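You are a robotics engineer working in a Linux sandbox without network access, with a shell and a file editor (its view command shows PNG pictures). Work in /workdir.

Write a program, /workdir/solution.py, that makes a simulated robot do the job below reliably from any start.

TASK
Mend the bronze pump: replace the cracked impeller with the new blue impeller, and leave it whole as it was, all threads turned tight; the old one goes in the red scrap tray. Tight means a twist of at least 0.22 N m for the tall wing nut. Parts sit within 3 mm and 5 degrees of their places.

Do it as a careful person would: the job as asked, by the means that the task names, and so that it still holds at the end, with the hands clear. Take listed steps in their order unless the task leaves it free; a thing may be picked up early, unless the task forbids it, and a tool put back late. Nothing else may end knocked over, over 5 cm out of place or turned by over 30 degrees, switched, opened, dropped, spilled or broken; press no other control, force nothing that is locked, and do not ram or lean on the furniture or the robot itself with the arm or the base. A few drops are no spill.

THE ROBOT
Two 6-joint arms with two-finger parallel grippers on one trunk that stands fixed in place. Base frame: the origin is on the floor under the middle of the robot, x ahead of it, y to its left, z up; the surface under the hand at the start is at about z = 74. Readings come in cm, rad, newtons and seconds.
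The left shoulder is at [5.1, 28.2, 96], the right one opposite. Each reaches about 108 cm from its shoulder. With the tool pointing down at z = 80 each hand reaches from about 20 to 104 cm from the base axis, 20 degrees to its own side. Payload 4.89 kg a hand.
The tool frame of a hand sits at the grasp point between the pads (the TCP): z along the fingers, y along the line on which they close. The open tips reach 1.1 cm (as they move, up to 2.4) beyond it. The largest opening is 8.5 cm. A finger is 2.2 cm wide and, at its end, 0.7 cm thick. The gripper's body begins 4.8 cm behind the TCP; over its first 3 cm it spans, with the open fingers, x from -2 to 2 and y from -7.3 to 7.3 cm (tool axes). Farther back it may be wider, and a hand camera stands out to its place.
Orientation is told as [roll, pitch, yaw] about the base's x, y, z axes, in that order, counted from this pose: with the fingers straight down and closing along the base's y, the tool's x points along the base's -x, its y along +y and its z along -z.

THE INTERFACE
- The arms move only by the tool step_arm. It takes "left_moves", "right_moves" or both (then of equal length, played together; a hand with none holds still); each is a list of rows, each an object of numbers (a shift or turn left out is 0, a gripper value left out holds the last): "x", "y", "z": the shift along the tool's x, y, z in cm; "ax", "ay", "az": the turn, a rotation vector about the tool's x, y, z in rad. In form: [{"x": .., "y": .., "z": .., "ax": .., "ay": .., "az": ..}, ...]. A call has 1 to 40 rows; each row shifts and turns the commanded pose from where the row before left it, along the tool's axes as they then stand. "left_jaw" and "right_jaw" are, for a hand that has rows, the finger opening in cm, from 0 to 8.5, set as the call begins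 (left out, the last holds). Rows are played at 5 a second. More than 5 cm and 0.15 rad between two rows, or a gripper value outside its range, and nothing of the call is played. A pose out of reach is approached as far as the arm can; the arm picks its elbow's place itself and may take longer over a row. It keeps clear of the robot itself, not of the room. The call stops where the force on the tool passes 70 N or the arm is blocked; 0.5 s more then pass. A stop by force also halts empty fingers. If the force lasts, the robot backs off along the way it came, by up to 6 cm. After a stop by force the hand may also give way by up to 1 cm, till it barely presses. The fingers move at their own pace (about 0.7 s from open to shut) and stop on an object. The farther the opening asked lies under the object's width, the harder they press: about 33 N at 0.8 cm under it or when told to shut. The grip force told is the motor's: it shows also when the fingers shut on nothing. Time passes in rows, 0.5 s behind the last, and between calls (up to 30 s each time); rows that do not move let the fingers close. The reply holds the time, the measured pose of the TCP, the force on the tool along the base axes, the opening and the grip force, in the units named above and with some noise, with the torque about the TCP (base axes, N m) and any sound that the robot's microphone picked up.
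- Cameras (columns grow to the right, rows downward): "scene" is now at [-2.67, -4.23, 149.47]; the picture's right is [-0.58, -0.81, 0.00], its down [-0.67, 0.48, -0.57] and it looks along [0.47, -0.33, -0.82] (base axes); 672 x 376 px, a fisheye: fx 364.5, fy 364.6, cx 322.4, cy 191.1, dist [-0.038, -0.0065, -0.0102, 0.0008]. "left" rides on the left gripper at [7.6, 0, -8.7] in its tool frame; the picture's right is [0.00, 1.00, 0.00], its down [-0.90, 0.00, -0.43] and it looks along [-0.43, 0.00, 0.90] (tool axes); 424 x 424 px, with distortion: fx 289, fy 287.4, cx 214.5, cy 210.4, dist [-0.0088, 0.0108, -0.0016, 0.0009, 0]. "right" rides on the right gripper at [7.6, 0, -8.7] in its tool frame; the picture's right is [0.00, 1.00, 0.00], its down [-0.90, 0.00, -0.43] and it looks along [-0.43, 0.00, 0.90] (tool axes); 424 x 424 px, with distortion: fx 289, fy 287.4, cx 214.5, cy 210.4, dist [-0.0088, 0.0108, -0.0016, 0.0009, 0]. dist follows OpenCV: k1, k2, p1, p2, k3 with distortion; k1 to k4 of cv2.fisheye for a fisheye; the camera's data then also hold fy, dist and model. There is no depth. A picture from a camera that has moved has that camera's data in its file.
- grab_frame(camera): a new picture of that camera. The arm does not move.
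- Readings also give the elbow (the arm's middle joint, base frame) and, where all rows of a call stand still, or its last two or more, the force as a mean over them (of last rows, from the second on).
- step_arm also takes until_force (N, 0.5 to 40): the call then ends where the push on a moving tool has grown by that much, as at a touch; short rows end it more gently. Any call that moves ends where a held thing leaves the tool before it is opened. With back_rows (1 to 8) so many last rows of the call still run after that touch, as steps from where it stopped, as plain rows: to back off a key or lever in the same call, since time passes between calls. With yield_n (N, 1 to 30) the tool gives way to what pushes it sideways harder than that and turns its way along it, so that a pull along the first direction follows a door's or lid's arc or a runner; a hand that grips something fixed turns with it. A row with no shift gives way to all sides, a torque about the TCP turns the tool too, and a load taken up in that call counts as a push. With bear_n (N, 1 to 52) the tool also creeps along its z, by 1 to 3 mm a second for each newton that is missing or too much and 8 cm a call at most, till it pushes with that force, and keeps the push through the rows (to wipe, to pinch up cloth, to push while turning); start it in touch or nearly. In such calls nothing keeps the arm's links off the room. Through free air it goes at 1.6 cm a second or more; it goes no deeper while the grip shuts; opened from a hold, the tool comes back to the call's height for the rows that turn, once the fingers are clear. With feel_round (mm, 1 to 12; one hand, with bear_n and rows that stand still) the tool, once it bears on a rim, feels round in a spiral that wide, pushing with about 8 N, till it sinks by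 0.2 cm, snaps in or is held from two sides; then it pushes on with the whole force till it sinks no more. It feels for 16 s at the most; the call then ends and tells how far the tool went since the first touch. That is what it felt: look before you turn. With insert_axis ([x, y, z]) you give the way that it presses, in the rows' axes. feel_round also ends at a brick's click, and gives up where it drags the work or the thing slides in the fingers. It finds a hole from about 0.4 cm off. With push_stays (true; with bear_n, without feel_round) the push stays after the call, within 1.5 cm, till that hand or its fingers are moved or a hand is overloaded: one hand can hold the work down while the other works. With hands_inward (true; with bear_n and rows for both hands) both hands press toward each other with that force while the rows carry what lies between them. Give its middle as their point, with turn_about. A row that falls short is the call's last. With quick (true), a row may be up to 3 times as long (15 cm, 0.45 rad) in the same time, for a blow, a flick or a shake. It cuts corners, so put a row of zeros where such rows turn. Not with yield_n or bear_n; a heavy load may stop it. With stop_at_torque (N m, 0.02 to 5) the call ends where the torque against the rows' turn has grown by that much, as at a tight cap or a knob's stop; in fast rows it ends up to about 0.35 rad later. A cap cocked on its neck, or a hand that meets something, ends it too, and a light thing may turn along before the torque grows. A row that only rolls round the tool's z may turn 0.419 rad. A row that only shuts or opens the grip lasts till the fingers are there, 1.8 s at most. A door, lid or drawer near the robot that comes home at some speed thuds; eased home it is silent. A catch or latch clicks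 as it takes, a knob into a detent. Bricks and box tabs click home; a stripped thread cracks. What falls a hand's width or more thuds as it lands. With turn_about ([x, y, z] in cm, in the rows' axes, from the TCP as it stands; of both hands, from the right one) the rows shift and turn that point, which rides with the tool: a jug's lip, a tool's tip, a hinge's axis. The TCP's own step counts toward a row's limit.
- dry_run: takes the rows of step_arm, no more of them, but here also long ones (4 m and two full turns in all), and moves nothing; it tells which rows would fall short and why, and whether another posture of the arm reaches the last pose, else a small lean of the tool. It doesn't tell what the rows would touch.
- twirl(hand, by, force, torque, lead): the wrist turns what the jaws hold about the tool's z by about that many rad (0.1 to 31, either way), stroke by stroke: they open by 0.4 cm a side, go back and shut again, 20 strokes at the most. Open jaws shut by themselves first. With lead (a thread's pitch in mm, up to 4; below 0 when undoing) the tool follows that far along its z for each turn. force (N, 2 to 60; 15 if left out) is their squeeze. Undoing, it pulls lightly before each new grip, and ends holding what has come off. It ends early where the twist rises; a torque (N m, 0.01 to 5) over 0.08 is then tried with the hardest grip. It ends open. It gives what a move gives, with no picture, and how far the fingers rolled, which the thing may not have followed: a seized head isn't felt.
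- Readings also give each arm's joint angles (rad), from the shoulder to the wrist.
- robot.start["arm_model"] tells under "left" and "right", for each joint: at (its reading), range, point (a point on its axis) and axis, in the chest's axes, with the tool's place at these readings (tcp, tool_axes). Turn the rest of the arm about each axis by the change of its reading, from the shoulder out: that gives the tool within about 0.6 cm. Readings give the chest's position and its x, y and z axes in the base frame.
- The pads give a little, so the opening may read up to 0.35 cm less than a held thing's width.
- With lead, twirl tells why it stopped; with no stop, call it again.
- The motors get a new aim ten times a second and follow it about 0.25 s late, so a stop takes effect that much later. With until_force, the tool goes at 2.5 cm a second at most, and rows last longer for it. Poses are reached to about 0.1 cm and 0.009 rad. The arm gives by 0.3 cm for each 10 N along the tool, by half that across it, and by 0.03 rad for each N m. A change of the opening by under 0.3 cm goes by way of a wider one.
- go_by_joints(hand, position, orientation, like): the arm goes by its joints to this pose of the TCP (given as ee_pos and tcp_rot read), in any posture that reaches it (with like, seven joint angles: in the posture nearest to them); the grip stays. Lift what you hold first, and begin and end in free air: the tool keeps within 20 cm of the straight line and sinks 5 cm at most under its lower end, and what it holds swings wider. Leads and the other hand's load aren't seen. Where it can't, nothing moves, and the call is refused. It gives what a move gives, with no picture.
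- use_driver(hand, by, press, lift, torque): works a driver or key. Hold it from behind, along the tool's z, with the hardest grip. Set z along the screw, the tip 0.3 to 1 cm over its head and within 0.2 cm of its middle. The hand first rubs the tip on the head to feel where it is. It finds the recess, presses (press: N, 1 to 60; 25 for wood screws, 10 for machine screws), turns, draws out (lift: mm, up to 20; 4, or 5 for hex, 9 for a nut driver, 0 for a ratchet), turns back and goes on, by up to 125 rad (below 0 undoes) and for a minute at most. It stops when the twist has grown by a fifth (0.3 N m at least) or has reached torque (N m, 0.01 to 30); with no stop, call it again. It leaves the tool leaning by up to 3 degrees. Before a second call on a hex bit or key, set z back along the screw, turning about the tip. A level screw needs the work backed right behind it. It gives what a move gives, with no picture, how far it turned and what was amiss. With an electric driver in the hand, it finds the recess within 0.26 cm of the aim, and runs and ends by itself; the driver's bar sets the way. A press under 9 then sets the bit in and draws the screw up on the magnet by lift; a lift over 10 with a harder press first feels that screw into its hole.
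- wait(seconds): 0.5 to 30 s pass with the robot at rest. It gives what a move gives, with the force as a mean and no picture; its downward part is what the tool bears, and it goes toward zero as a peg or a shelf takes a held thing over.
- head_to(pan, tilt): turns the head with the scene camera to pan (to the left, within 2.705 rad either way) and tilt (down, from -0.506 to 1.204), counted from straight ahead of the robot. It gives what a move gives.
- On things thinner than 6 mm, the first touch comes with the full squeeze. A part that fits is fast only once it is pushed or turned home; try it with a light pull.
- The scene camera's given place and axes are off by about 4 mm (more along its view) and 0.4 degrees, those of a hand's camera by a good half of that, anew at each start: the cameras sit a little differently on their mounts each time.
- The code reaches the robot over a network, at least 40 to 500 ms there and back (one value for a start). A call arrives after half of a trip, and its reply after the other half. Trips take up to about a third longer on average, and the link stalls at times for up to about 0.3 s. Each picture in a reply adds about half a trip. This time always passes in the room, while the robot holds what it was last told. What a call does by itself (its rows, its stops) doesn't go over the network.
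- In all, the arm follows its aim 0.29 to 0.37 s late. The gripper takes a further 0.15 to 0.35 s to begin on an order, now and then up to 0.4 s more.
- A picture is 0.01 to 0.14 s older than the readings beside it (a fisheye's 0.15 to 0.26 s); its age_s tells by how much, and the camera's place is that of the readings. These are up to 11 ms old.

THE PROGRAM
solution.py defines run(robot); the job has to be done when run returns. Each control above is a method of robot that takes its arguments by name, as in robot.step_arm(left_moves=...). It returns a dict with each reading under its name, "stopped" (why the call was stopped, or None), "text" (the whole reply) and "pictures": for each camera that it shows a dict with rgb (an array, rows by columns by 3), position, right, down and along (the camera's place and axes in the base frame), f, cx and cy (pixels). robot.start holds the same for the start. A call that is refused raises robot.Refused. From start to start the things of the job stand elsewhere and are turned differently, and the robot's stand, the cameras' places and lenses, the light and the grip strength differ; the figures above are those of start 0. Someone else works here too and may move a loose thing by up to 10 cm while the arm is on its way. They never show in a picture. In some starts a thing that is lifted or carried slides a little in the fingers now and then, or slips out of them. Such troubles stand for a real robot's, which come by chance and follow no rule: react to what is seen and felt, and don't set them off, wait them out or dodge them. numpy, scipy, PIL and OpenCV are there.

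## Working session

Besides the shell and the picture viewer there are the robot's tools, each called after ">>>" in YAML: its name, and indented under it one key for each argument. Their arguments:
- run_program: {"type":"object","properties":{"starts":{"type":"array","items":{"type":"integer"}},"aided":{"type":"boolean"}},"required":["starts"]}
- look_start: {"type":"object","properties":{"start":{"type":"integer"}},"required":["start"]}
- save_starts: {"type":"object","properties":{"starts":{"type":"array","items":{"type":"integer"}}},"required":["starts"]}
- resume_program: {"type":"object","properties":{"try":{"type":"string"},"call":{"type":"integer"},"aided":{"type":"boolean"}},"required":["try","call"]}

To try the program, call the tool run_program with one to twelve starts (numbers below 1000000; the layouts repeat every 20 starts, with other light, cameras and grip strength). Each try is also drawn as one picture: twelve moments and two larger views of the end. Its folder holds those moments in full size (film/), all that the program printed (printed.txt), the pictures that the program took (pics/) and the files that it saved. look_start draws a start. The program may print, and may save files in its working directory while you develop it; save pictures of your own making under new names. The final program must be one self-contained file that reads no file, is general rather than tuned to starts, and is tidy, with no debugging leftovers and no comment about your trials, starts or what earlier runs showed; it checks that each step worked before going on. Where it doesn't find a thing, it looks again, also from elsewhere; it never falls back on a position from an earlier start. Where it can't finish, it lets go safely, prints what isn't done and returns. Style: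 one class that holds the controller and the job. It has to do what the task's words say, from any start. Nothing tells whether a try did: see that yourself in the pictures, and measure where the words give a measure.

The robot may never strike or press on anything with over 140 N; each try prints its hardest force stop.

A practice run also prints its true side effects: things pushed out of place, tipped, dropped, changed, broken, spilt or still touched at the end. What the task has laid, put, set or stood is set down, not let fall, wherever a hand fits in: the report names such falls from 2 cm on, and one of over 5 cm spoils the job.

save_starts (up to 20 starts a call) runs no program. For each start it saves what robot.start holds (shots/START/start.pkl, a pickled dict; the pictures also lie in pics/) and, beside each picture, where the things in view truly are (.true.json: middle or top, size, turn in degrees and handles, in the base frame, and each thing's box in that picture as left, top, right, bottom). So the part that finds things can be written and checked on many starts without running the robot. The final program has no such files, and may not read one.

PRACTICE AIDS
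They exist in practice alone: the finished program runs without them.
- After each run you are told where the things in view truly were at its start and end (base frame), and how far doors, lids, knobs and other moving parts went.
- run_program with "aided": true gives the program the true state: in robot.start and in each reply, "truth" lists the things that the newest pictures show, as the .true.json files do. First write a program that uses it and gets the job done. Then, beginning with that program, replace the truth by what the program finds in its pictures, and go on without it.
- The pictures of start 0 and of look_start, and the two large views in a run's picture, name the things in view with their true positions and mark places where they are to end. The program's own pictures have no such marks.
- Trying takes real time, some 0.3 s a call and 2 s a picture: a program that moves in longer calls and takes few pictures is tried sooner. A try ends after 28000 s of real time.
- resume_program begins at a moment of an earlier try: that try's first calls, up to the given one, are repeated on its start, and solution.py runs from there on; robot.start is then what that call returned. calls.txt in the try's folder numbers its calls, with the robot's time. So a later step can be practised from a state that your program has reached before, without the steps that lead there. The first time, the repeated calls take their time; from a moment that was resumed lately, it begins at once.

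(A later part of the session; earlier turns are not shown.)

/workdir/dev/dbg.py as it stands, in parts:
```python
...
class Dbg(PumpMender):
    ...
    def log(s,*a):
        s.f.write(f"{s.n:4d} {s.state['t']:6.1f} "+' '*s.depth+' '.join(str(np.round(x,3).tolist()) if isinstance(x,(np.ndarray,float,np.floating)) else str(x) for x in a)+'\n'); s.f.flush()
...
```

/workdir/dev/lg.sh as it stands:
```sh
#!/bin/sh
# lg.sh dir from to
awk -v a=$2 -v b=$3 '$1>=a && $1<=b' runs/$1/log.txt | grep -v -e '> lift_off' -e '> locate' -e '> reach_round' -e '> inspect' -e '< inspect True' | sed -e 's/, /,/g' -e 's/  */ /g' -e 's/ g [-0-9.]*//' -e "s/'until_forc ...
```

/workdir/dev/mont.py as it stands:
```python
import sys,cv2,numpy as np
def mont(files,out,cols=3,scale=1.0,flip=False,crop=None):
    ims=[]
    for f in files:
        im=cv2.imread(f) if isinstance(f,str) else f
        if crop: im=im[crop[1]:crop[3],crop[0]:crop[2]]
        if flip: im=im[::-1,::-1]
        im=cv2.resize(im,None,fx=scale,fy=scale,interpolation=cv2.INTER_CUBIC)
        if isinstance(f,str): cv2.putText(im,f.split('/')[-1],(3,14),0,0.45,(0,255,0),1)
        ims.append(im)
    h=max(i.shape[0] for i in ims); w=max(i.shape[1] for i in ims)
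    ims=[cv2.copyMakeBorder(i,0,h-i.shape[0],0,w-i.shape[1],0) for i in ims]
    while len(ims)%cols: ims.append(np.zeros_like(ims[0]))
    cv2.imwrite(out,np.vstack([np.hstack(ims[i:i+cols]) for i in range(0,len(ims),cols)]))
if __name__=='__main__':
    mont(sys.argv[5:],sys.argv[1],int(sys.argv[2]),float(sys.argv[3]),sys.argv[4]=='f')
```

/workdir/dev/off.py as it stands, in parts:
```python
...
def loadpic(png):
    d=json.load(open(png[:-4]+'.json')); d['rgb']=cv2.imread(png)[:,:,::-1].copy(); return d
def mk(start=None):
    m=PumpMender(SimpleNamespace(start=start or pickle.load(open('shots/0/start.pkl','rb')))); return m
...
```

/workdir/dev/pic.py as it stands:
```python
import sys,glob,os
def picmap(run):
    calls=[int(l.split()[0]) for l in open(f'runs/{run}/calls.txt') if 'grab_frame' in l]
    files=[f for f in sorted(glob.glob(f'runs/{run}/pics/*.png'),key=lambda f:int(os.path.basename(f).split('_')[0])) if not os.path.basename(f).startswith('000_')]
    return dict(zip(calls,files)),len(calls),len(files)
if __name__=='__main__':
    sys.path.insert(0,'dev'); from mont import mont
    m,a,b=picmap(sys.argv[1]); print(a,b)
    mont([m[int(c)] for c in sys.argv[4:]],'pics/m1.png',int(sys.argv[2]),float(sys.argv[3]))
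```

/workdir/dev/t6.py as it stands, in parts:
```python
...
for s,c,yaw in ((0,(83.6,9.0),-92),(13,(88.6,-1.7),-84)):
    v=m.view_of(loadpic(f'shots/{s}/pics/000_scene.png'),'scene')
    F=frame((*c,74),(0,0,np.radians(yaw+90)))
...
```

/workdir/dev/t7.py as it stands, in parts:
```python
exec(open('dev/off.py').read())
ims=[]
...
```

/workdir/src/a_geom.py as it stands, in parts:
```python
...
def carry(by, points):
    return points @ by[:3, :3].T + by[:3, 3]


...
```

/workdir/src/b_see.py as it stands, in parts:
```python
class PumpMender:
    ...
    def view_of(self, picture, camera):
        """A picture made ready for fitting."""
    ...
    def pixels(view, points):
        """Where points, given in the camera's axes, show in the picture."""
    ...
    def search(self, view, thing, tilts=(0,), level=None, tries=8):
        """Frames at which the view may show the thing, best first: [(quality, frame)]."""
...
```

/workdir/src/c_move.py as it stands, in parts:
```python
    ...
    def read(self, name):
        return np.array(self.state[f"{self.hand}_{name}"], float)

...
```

```bash
cd /workdir && n=$(grep -m1 '!!!!!' runs/017_start6/log.txt | awk '{print $1}'); dev/lg.sh 017_start6 $((n-3)) $((n+12)) 175 | grep -v 'nut 0.[01]'
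```

```text
 54 172.1 play 13 4.8 [71.78,3.67,85.59,-0.004,0.002,-1.567] F [-0.4,0.2,0.2] Mz 0.03 w 4.84 
 55 176.5 play 13 2.7 {tq: 0.9} [71.76,3.6,85.68,0.009,0.005,1.574] F [-1.2,-2.2,1.6] Mz 0.0 w 3.57 
 56 179.3 play 9 {uf: 5} [71.91,3.73,86.48,0.007,-0.002,1.572] F [-0.7,-0.4,-0.3] Mz -0.02 w 3.57 
 56 179.3 < lift_off True
 56 179.3 > park
 57 184.3 play 23 [66.64,12.0,86.92,0.007,0.0,0.005] F [0.2,-0.7,-0.5] Mz -0.03 w 2.71 SR 21 the held thing left the tool
 57 184.3 !!!!! the first wing nut slipped out of the fingers
 57 184.3 > recover
 58 186.5 play 4 4.01 [66.65,11.99,86.91,0.007,0.0,0.005] F [0.2,0.8,-0.5] Mz -0.01 w 4.07 
 59 188.1 play 3 [66.65,11.91,92.0,0.007,0.0,0.005] F [-1.0,0.3,0.9] Mz 0.01 w 4.07 
 59 188.1 > hunt first wing nut 
 60 191.1 play 10 8.5 [61.77,8.81,95.2,-0.005,0.002,0.604] F [0.6,0.6,0.5] Mz 0.0 w 8.5 
 62 195.6 play 15 8.5 [61.86,15.38,95.04,0.002,-0.002,-0.599] F [-0.2,-0.6,-0.3] Mz -0.01 w 8.5 
 63 195.6 q pump 0.76 [71.779,-0.968,73.954] pic 63 err [0.08,0.03,0.0] yaw -0.1 tilt 0.0/0
 63 195.6 q first wing nut 0.24 [69.388,14.937,74.897] pic 63 err [1.09,0.41,-0.83] yaw 3.1 tilt 103.1/64
 63 195.6 q first wing nut 0.21 [69.252,14.944,75.35] pic 63 err [1.04,0.42,-0.62] yaw -2.1 tilt 113.4/64
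 63 195.6 q first wing nut 0.24 [88.169,-2.617,73.889] pic 63 err [15.91,3.0,-7.27] yaw -60.3 tilt 22.6/0
 63 195.6 q first wing nut 0.2 [88.169,-2.617,73.889] pic 63 err [15.91,3.0,-7.27] yaw -60.3 tilt 22.6/0
 63 195.6 q first wing nut 0.25 [75.487,0.243,81.497] pic 63 err [2.61,5.06,-1.33] yaw 33.9 tilt 103.1/0
 63 195.6 q first wing nut 0.27 [68.554,-2.005,81.497] pic 63 err [-4.34,2.83,-1.33] yaw 32.6 tilt 103.1/0
 63 195.6 q first wing nut 0.34 [65.243,0.047,80.554] pic 63 err [-6.46,5.65,-0.5] yaw -68.7 tilt 0.0/0
 63 195.6 q first wing nut 0.21 [70.778,1.73,81.497] pic 63 err [-0.35,6.04,-1.33] yaw -66.2 tilt 103.1/0
 63 195.6 q first wing nut 0.33 [68.62,6.295,80.554] pic 63 err [1.72,-8.0,6.6] yaw 84.3 tilt 0.0/64
 63 195.6 q first wing nut 0.32 [65.229,0.112,80.824] pic 63 err [-6.54,5.65,-0.23] yaw -74.0 tilt 3.6/0
 63 195.6 q first wing nut 0.24 [65.229,0.112,80.824] pic 63 err [-6.54,5.65,-0.23] yaw -74.0 tilt 3.6/0
 63 195.6 q first wing nut 0.26 [68.751,6.437,79.93] pic 63 err [1.8,-7.96,5.98] yaw 83.9 tilt 4.2/64
 63 195.6 q first wing nut 0.23 [68.847,-2.401,81.252] pic 63 err [-4.01,2.49,-1.76] yaw 12.0 tilt 110.9/0
 63 195.6 q first wing nut 0.29 [68.847,-2.401,81.252] pic 63 err [-4.01,2.49,-1.76] yaw 12.0 tilt 110.9/0
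 63 195.6 q first wing nut 0.3 [69.27,14.524,74.897] pic 63 err [0.96,0.33,-0.83] yaw -10.2 tilt 103.1/64
 63 195.6 q first wing nut 0.31 [67.105,5.979,73.954] pic 63 err [0.2,-8.32,0.0] yaw -23.0 tilt 0.0/64
 63 195.6 q first wing nut 0.23 [87.079,12.003,74.897] pic 63 err [20.74,-3.59,-0.83] yaw -72.6 tilt 103.1/64
 63 195.6 q first wing nut 0.33 [67.261,5.977,74.228] pic 63 err [0.18,-8.26,0.26] yaw -23.4 tilt 7.7/64
 63 195.6 q first wing nut 0.38 [86.62,12.001,75.319] pic 63 err [20.29,-3.4,-0.84] yaw -59.5 tilt 121.4/64
 63 195.6 q first wing nut 0.3 [86.62,12.001,75.319] pic 63 err [20.29,-3.4,-0.84] yaw -59.5 tilt 121.4/64
 63 195.6 q first wing nut 0.36 [67.046,0.043,80.554] pic 63 err [-4.65,5.64,-0.5] yaw 14.7 tilt 0.0/0
 63 195.6 q first wing nut 0.24 [74.672,1.914,80.554] pic 63 err [2.97,7.51,-0.5] yaw 23.0 tilt 0.0/0
 63 195.6 q first wing nut 0.37 [71.722,4.111,80.554] pic 63 err [0.02,9.71,-0.5] yaw 60.4 tilt 0.0/0
 63 195.6 q first wing nut 0.26 [71.464,3.893,81.497] pic 63 err [-0.57,8.12,-1.33] yaw 76.3 tilt 103.1/0
 63 195.6 q first wing nut -0.06 [71.99,3.773,80.208] pic 63 err [0.2,9.57,-0.86] yaw 63.1 tilt 8.4/0
 63 195.6 q first wing nut 0.25 [71.99,3.773,80.208] pic 63 err [0.2,9.57,-0.86] yaw 63.1 tilt 8.4/0
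 63 195.6 q first wing nut -0.04 [67.055,0.178,80.514] pic 63 err [-4.66,5.69,-0.54] yaw 14.2 tilt 3.8/0
 63 195.6 q first wing nut 0.36 [67.055,0.178,80.514] pic 63 err [-4.66,5.69,-0.54] yaw 14.2 tilt 3.8/0
 63 195.6 q first wing nut -0.02 [71.732,3.659,80.776] pic 63 err [-0.29,7.85,-1.64] yaw 77.2 tilt 86.7/0
 63 195.6 q first wing nut -0.05 [71.732,3.659,80.776] pic 63 err [-0.29,7.85,-1.64] yaw 77.2 tilt 86.7/0
 64 218.4 play 10 4.8 [64.78,-0.12,89.73,0.005,0.003,-0.004] F [0.2,0.8,-0.3] Mz 0.07 w 4.79 
 65 218.4 q first wing nut 0.33 [65.243,-1.315,80.824] pic 65 err [-6.54,4.32,-0.23] yaw 39.0 tilt 3.6/0
 66 220.8 play 2 4.8 [65.0,-1.27,89.71,-0.003,0.003,-0.004] F [-0.3,0.4,0.2] Mz -0.03 w 4.79 
 67 220.8 q first wing nut 0.36 [65.261,-1.414,80.824] pic 67 err [-6.52,4.24,-0.23] yaw 30.6 tilt 3.6/0
 68 224.6 play 9 4.8 [65.0,-1.14,87.8,-0.002,-0.002,0.538] F [0.5,-0.1,-0.2] Mz 0.02 w 4.79 
 69 227.4 play 9 {uf: 4} [65.19,-1.33,84.61,-0.002,-0.002,0.538] F [0.0,0.6,0.1] Mz -0.01 w 4.79 
```

```bash
cd /workdir && for r in 017_start7 017_start10 017_start17 013_start4; do echo "-- $r"; n=$(grep -m1 'slipped' runs/$r/log.txt | awk '{print $1}'); dev/lg.sh $r $((n-3)) $n 150 | grep -e play -e hold; grep -A400 -m1 slipped runs/$r/log.txt | grep -m1 -e ' q [a-z ]*\(nut\|impeller\|cover\)' | sed 's/.* tilt/tilt/'; done; echo; dev/lg.sh 017_start5 54 58 150; dev/lg.sh 017_start5 72 78 150
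```

```text
-- 017_start7
 148 394.3 play 2 [48.23,-4.78,78.8,0.0,0.009,0.199] F [0.3,-0.5,0.0] Mz 0.01 w 3.59 
 149 396.5 play 4 0.5 [48.22,-4.78,78.81,0.0,0.009,0.199] F [0.0,-0.4,0.6] Mz -0.01 w 2.2 
 150 399.3 play 12 [62.81,2.31,87.35,-0.007,0.014,0.042] F [-1.9,-0.2,1.3] Mz 0.0 w 0.62 SR 11 the held thing left the tool
tilt 0.0/0 true [49.5, -4.0, 75.8] 96.0
-- 017_start10
 209 579.9 play 9 {uf: 4} [55.55,8.85,77.83,0.005,0.0,-0.002] F [0.2,0.3,0.4] Mz 0.0 w 4.87 
 211 582.4 play 4 2.7 [55.56,8.86,77.86,0.005,0.0,-0.002] F [0.8,-0.2,0.7] Mz 0.01 w 3.57 
 212 584.9 play 23 [56.34,8.93,86.87,0.005,-0.002,0.108] F [0.3,0.2,-0.4] Mz 0.0 w 2.74 SR 9 the held thing left the tool
tilt 0.0/0 true [55.6, 7.4, 75.4] -90.0
-- 017_start17
 161 441.3 play 2 [61.56,20.92,77.2,-0.002,0.0,0.0] F [-0.5,0.4,-0.4] Mz 0.0 w 4.69 
 162 443.5 play 4 1.8 [61.55,20.92,77.19,-0.002,0.0,0.0] F [-1.1,1.0,1.5] Mz 0.02 w 3.29 
 163 446.0 play 11 [67.94,18.03,86.24,0.0,0.002,0.0] F [0.7,-0.2,-0.1] Mz -0.03 w 1.75 SR 9 the held thing left the tool
tilt 180.0/0 true [61.8, 19.9, 74.9] -89.0
-- 013_start4
 154 359.6 play 2 [66.63,9.01,83.7,0.003,0.002,0.005] F [0.6,0.0,0.3] Mz 0.03 w 4.57 
 155 361.7 play 4 1.8 [66.61,9.01,83.71,0.003,-0.007,0.005] F [-1.6,0.0,1.2] Mz -0.06 w 3.29 
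 156 363.6 play 6 {uf: 15} [66.6,9.0,85.85,0.003,-0.007,0.005] F [0.6,0.0,-2.9] Mz 0.0 w 3.29 
 157 366.1 play 13 [49.0,9.91,86.38,-0.004,-0.005,0.0] F [1.6,0.0,0.5] Mz 0.02 w 1.77 SR 10 the held thing left the tool
tilt 0.4/8 true [57.9, 12.0, 75.4] -121.0

 54 157.8 play 13 2.7 {tq: 0.9} [56.69,18.61,85.74,0.004,-0.002,1.578] F [0.5,3.1,-0.4] Mz 0.01 w 3.56 
 55 160.3 play 9 {uf: 5} [56.73,18.47,86.62,0.004,0.002,1.573] F [0.1,1.5,0.0] Mz -0.01 w 3.56 
 55 160.3 < lift_off True
 55 160.3 > park
 56 165.8 play 23 [49.73,26.62,79.36,0.005,-0.001,0.056] F [0.3,0.3,-0.4] Mz -0.01 w 3.56 
 56 165.8 !!!!! the hand didn't get to [49.7 26.9 79.4 0. -0. 0. ]: it fell short
 56 165.8 > recover
 57 168.1 play 8 {uf: 25} [49.82,26.62,82.36,0.005,-0.001,0.056] F [-0.1,0.1,0.5] Mz 0.03 w 3.56 
 57 168.1 > park
 58 169.6 play 4 [49.7,26.74,79.46,0.005,-0.001,0.0] F [-0.5,-0.4,0.2] Mz 0.0 w 3.56 
 72 187.8 hold before first wing nut err [0.03,-0.01,0.01] yaw 0.1 tilt 0.0/0
 72 187.8 q first wing nut 0.4 [49.866,26.767,75.415] pic 72 err [0.2,-0.13,-0.14] yaw -0.6 tilt 2.7/0
 72 187.8 q first wing nut 0.39 [49.636,26.768,75.559] pic 72 err [0.04,-0.13,0.01] yaw 0.2 tilt 0.0/0
 72 187.8 hold after False err [0.04,-0.13,0.01] yaw 0.2 tilt 0.0/0
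 73 189.4 play 3 {uf: 4} [49.56,26.99,78.62,0.003,-0.002,0.0] F [0.3,0.5,-0.4] Mz 0.01 w 3.56 
 74 191.8 play 12 {uf: 3.0} [49.66,26.97,77.99,0.003,-0.002,0.0] F [0.1,0.1,0.5] Mz -0.04 w 3.56 SR 9 touch
 74 191.8 > release 
 75 193.9 play 4 4.8 [49.66,26.97,77.99,0.003,-0.002,0.0] F [0.3,0.0,0.1] Mz 0.0 w 4.84 
 76 195.2 play 3 [49.55,27.02,81.96,0.003,-0.002,0.0] F [0.5,-0.6,0.2] Mz -0.04 w 4.84 
 76 195.2 ===== take off the second wing nut
 76 195.2 > unscrew second wing nut
 77 196.1 play 11 4.8 [49.53,27.01,83.0,0.003,-0.002,0.0] F [0.2,0.1,0.2] Mz -0.02 w 4.84 
 77 196.1 !!!!! the hand didn't get to [56.4 9.3 90. 0. 0. 0. ]: it fell short
 77 196.1 > recover
 78 198.0 play 4 6.14 [49.53,27.01,82.99,0.003,-0.002,0.0] F [-0.2,-0.6,-0.5] Mz 0.04 w 6.17 
```

```bash
cd /workdir && dev/lg.sh 017_start9 176 204 150 | grep -e play -e hold -e '!!' | sed 's/first wing nut//'; python3 dev/pic.py 017_start6 2 1.5 61 63
```

```text
 176 477.9 play 2 [60.68,8.92,77.27,0.004,0.004,-0.091] F [0.4,-0.3,0.1] Mz 0.0 w 4.85 
 177 480.2 play 4 2.7 [60.67,8.94,77.27,-0.004,0.002,-0.09] F [-0.2,-0.1,-0.2] Mz -0.02 w 3.56 
 178 486.2 play 25 [71.95,8.69,86.79,0.032,0.048,1.565] F [0.7,0.3,-0.7] Mz -0.02 w 3.56 
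 179 486.2 hold before  err [-0.08,0.31,-0.67] yaw -5.2 tilt 0.2/4
 179 486.2 hold after True err [-0.13,0.63,-0.67] yaw -9.1 tilt 0.2/4
 180 488.0 play 2 [71.94,8.39,86.79,0.031,0.047,1.628] F [0.0,0.3,-0.3] Mz -0.02 w 3.56 
 181 488.0 hold before  err [-0.16,0.62,-0.67] yaw -8.5 tilt 0.2/4
 181 488.0 hold after False err [-0.12,0.64,-0.67] yaw -4.9 tilt 0.2/4
 182 489.8 play 2 [71.85,8.3,86.86,0.04,0.047,1.574] F [0.8,0.3,-0.6] Mz 0.03 w 3.56 
 183 493.6 play 16 {uf: 3.0} [71.8,8.41,85.4,0.031,0.056,1.564] F [0.2,0.2,0.9] Mz 0.02 w 3.56 SR 15 touch
 184 497.8 play 17 {'bear_n': 4} [71.9,8.35,85.36,-0.037,-0.052,-1.562] F [-0.4,1.7,4.0] Mz 0.01 w 3.56 
 185 498.9 play 1 [71.91,8.35,85.36,-0.037,-0.054,-1.564] F [0.7,-0.2,2.5] Mz 0.03 w 3.56 
 186 502.4 play 13 {uf: 5} [71.84,8.39,86.41,-0.037,-0.054,-1.564] F [-0.2,0.8,-0.4] Mz -0.01 w 3.56 
 187 511.2 play 39 [71.9,8.48,86.89,0.03,0.05,1.569] F [0.5,0.4,-0.8] Mz 0.0 w 3.56 
 188 511.2 hold before  err [-0.14,0.63,-0.67] yaw -5.3 tilt 0.2/4
 188 511.2 hold after False err [-0.13,0.6,-0.67] yaw -5.0 tilt 0.2/4
 189 513.0 play 2 [71.92,8.27,86.78,0.03,0.05,1.569] F [0.2,-0.4,-0.1] Mz -0.02 w 3.56 
 190 516.7 play 16 {uf: 3.0} [71.78,8.28,85.39,0.037,0.05,1.569] F [-0.7,-0.3,0.5] Mz -0.03 w 3.56 SR 15 touch
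 191 521.0 play 17 {'bear_n': 4} [71.76,8.31,85.39,-0.031,-0.049,-1.569] F [-0.5,0.9,4.4] Mz 0.03 w 3.56 
 192 522.0 play 1 [71.76,8.32,85.39,-0.033,-0.052,-1.569] F [-0.2,-0.4,3.0] Mz -0.03 w 3.56 
 193 525.3 play 12 {uf: 5} [71.82,8.34,86.33,-0.033,-0.052,-1.569] F [-0.4,0.0,-0.8] Mz 0.0 w 3.56 
 194 534.1 play 39 [71.82,8.33,86.81,0.035,0.045,1.562] F [0.9,-0.9,-0.8] Mz -0.01 w 3.56 
 195 534.1 hold before  err [-0.02,0.57,-0.65] yaw -4.4 tilt 0.3/4
 195 534.1 hold after False err [-0.04,0.64,-0.65] yaw -4.4 tilt 0.3/4
 196 538.6 play 16 {uf: 3.0} [71.9,8.31,85.39,0.035,0.052,1.57] F [-0.2,-1.0,0.4] Mz 0.0 w 3.56 SR 16 touch
 197 542.9 play 17 {'bear_n': 4} [71.89,8.29,85.38,-0.036,-0.047,-1.569] F [-1.3,0.7,4.7] Mz 0.01 w 3.56 
 198 544.0 play 1 [71.89,8.3,85.38,-0.035,-0.049,-1.571] F [0.3,-0.5,2.9] Mz 0.01 w 3.56 
 199 547.2 play 12 {uf: 5} [71.93,8.28,86.38,-0.035,-0.049,-1.571] F [0.9,1.0,-0.7] Mz 0.02 w 3.56 
 199 547.2 !!!!! the  doesn't take the thread
 200 549.7 play 8 {uf: 25} [71.95,8.37,89.37,-0.035,-0.049,-1.571] F [0.5,0.2,0.2] Mz 0.04 w 3.56 
 201 555.7 play 25 [60.06,7.86,79.42,0.028,0.049,-0.002] F [0.6,-0.2,-0.3] Mz 0.02 w 3.56 
 202 555.7 hold before  err [0.65,0.1,-0.64] yaw -5.0 tilt 0.3/4
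 202 555.7 hold after False err [0.46,0.14,-0.64] yaw -5.3 tilt 0.3/4
 203 557.6 play 3 {uf: 4} [60.45,7.88,78.6,0.037,0.049,0.007] F [0.8,0.3,0.3] Mz 0.0 w 3.56 
 204 560.9 play 12 {uf: 3.0} [60.43,7.95,77.3,0.037,0.049,0.007] F [0.2,1.2,-0.7] Mz -0.01 w 3.56 
16 16
```

View /workdir/pics/m1.png

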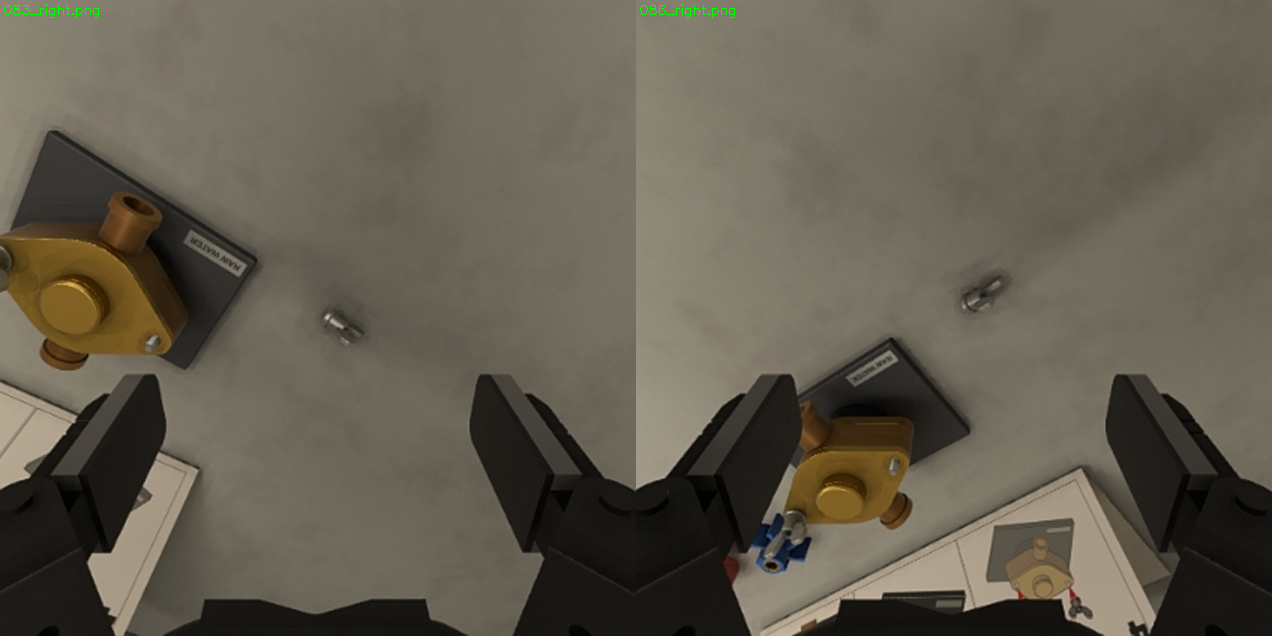

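```bash
cd /workdir && cat > dev/t8.py <<'E'
exec(open('dev/off.py').read())
m=mk(); ims=[]
for s in (6,15,5,17):
    v=m.view_of(loadpic(f'shots/{s}/pics/000_scene.png'),'scene')
    y,x=np.meshgrid(np.arange(110,-110,-0.4),np.arange(125,10,-0.4))
    P=np.stack([x,y,0*x+74],-1); c=carry(inv(v.frame),P)
    uv=m.pixels(v,c).astype(np.float32); uv[c[...,2]<5]=-5
    im=cv2.remap(np.ascontiguousarray(v.lens['rgb'][:,:,::-1]),uv,None,cv2.INTER_CUBIC)
    for yy in range(-100,101,20): cv2.line(im,(int((110-yy)/.4),0),(int((110-yy)/.4),8),(0,0,255),1); cv2.putText(im,str(yy),(int((110-yy)/.4)-8,20),0,0.35,(0,0,255))
    for xx in range(20,121,20): cv2.putText(im,str(xx),(0,int((125-xx)/.4)+4),0,0.35,(0,0,255))
    ims.append(im)
mont(ims,'pics/m1.png',2,1.1)
E
python3 dev/t8.py
```

```text
(no output)
```

View /workdir/pics/m1.png

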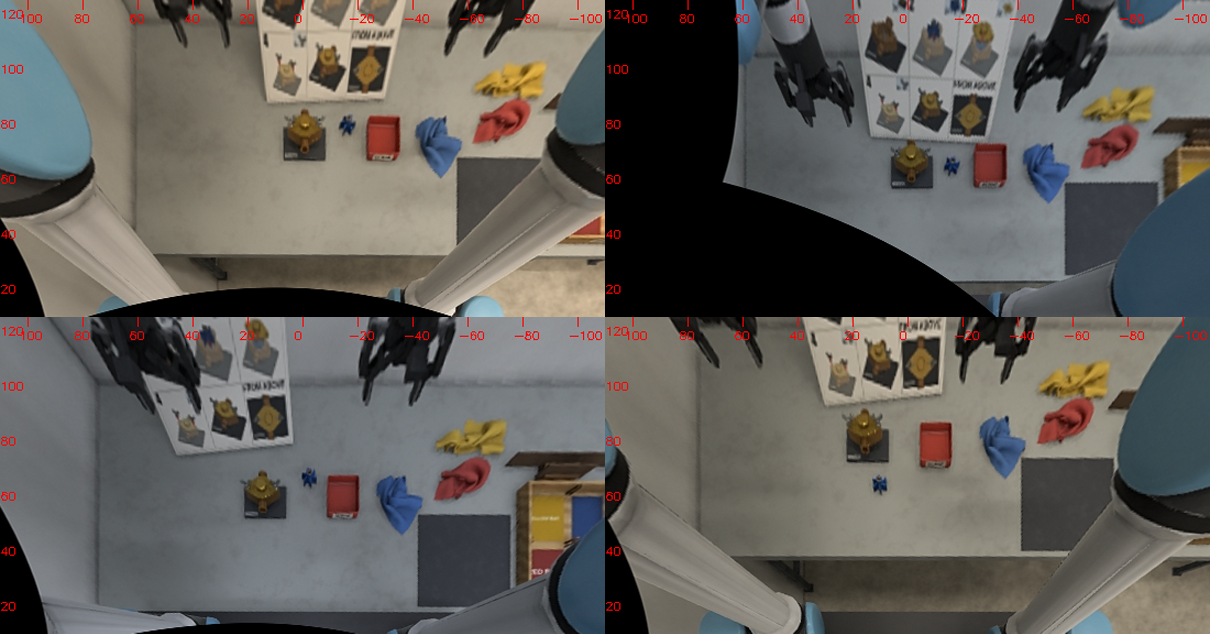

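```bash
cd /workdir && python3 - <<'E'
import re,glob,numpy as np
rows={}
for f in sorted(glob.glob('runs/017_*/log.txt')):
    L=open(f).read().split('\n'); b=None
    for l in L:
        m=re.search(r'hold before (.*) err (\[.*?\]) yaw (\S+) tilt (\S+)/(\S+)',l)
        if m: b=m
        a=re.search(r'hold after (\w+) err (\[.*?\]) yaw (\S+) tilt (\S+)/(\S+)',l)
        if a and b:
            e0,e1=np.array(eval(b.group(2))),np.array(eval(a.group(2))); k=b.group(1).split()[-1]
            if 'start9/' in f and k=='nut': continue
            rows.setdefault(k,[]).append(np.r_[e0,e1])
            if np.abs(e0).max()>0.22 or np.abs(e1).max()>0.22 or a.group(1)=='True' or float(b.group(5))>1 or abs(float(b.group(3)))>3: print(f[9:16],l.split()[0],b.group(1),e0,b.group(3),b.group(4),'true tilt',b.group(5),'->',a.group(1),e1,a.group(3),a.group(4))
for k,v in rows.items(): print(k,len(v),np.sqrt((np.array(v)**2).mean(0)).round(2))
E
grep -c hunt runs/017_*/log.txt | tr '\n' ' '; for s in 1 2 3 4 7 8 9 10 11 17; do grep -B3 -m1 '> hunt' runs/017_start$s/log.txt | grep -e ' q ' -e '!!' | cut -c1-120 | sed "s/^/s$s/"; grep '!!' runs/017_start$s/log.txt | grep -v slipped | head -1 | cut -c1-100; done
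```

```text
start10 131 old impeller [ 0.07 -0.03 -0.02] 6.0 0.6 true tilt 0 -> False [ 0.05 -0.09 -0.02] -1.3 0.6
start10 227 second wing nut [-0.04  0.19 -0.14] -1.3 0.2 true tilt 2 -> False [-0.03  0.12 -0.14] -1.7 0.2
start11 106 second wing nut [-0.02 -0.04  0.24] 0.2 0.3 true tilt 1 -> False [ 0.   -0.05  0.24] -0.2 0.3
start17 59 first wing nut [-0.08 -0.04  0.24] -0.1 0.2 true tilt 1 -> False [-0.08 -0.06  0.24] 0.5 0.2
start3/ 59 first wing nut [-0.15 -0.06  0.  ] -0.7 0.4 true tilt 2 -> False [0.02 0.06 0.  ] 0.3 0.4
start7/ 103 second wing nut [-0.11  0.05  0.11] -1.4 0.1 true tilt 2 -> False [-0.04  0.12  0.11] -0.2 0.1
start7/ 131 old impeller [0.05 0.04 0.02] -5.8 0.3 true tilt 0 -> False [0.03 0.11 0.02] -0.7 0.3
start8/ 157 cover [ 0.12 -0.03  0.37] 3.4 0.2 true tilt 1 -> True [ 0.13 -0.03  0.03] 0.2 0.5
nut 36 [0.07 0.07 0.12 0.08 0.09 0.12]
cover 21 [0.07 0.03 0.11 0.07 0.07 0.08]
impeller 20 [0.08 0.04 0.09 0.08 0.08 0.09]
runs/017_start1/log.txt:0 runs/017_start10/log.txt:1 runs/017_start11/log.txt:0 runs/017_start17/log.txt:1 runs/017_start2/log.txt:0 runs/017_start3/log.txt:0 runs/017_start4/log.txt:0 runs/017_start5/log.txt:0 runs/017_start6/log.txt:1 runs/017_start7/log.txt:2 runs/017_start8/log.txt:0 runs/017_start9/log.txt:1 s7 138  371.9     q new impeller 0.0 [56.204, -6.206, 74.003] pic 138 err [8.1, -1.41, 0.0] yaw -21.7 tilt 0.0/0 true [48.
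s9 166  442.7      q first wing nut 0.15 [60.427, 9.034, 73.975] pic 166 err [-0.07, 0.13, 0.02] yaw 2.6 tilt 0.0/0 true [
 199  547.2 !!!!! the first wing nut doesn't take the thread
 171  469.1 !!!!! the cover has fallen over
```

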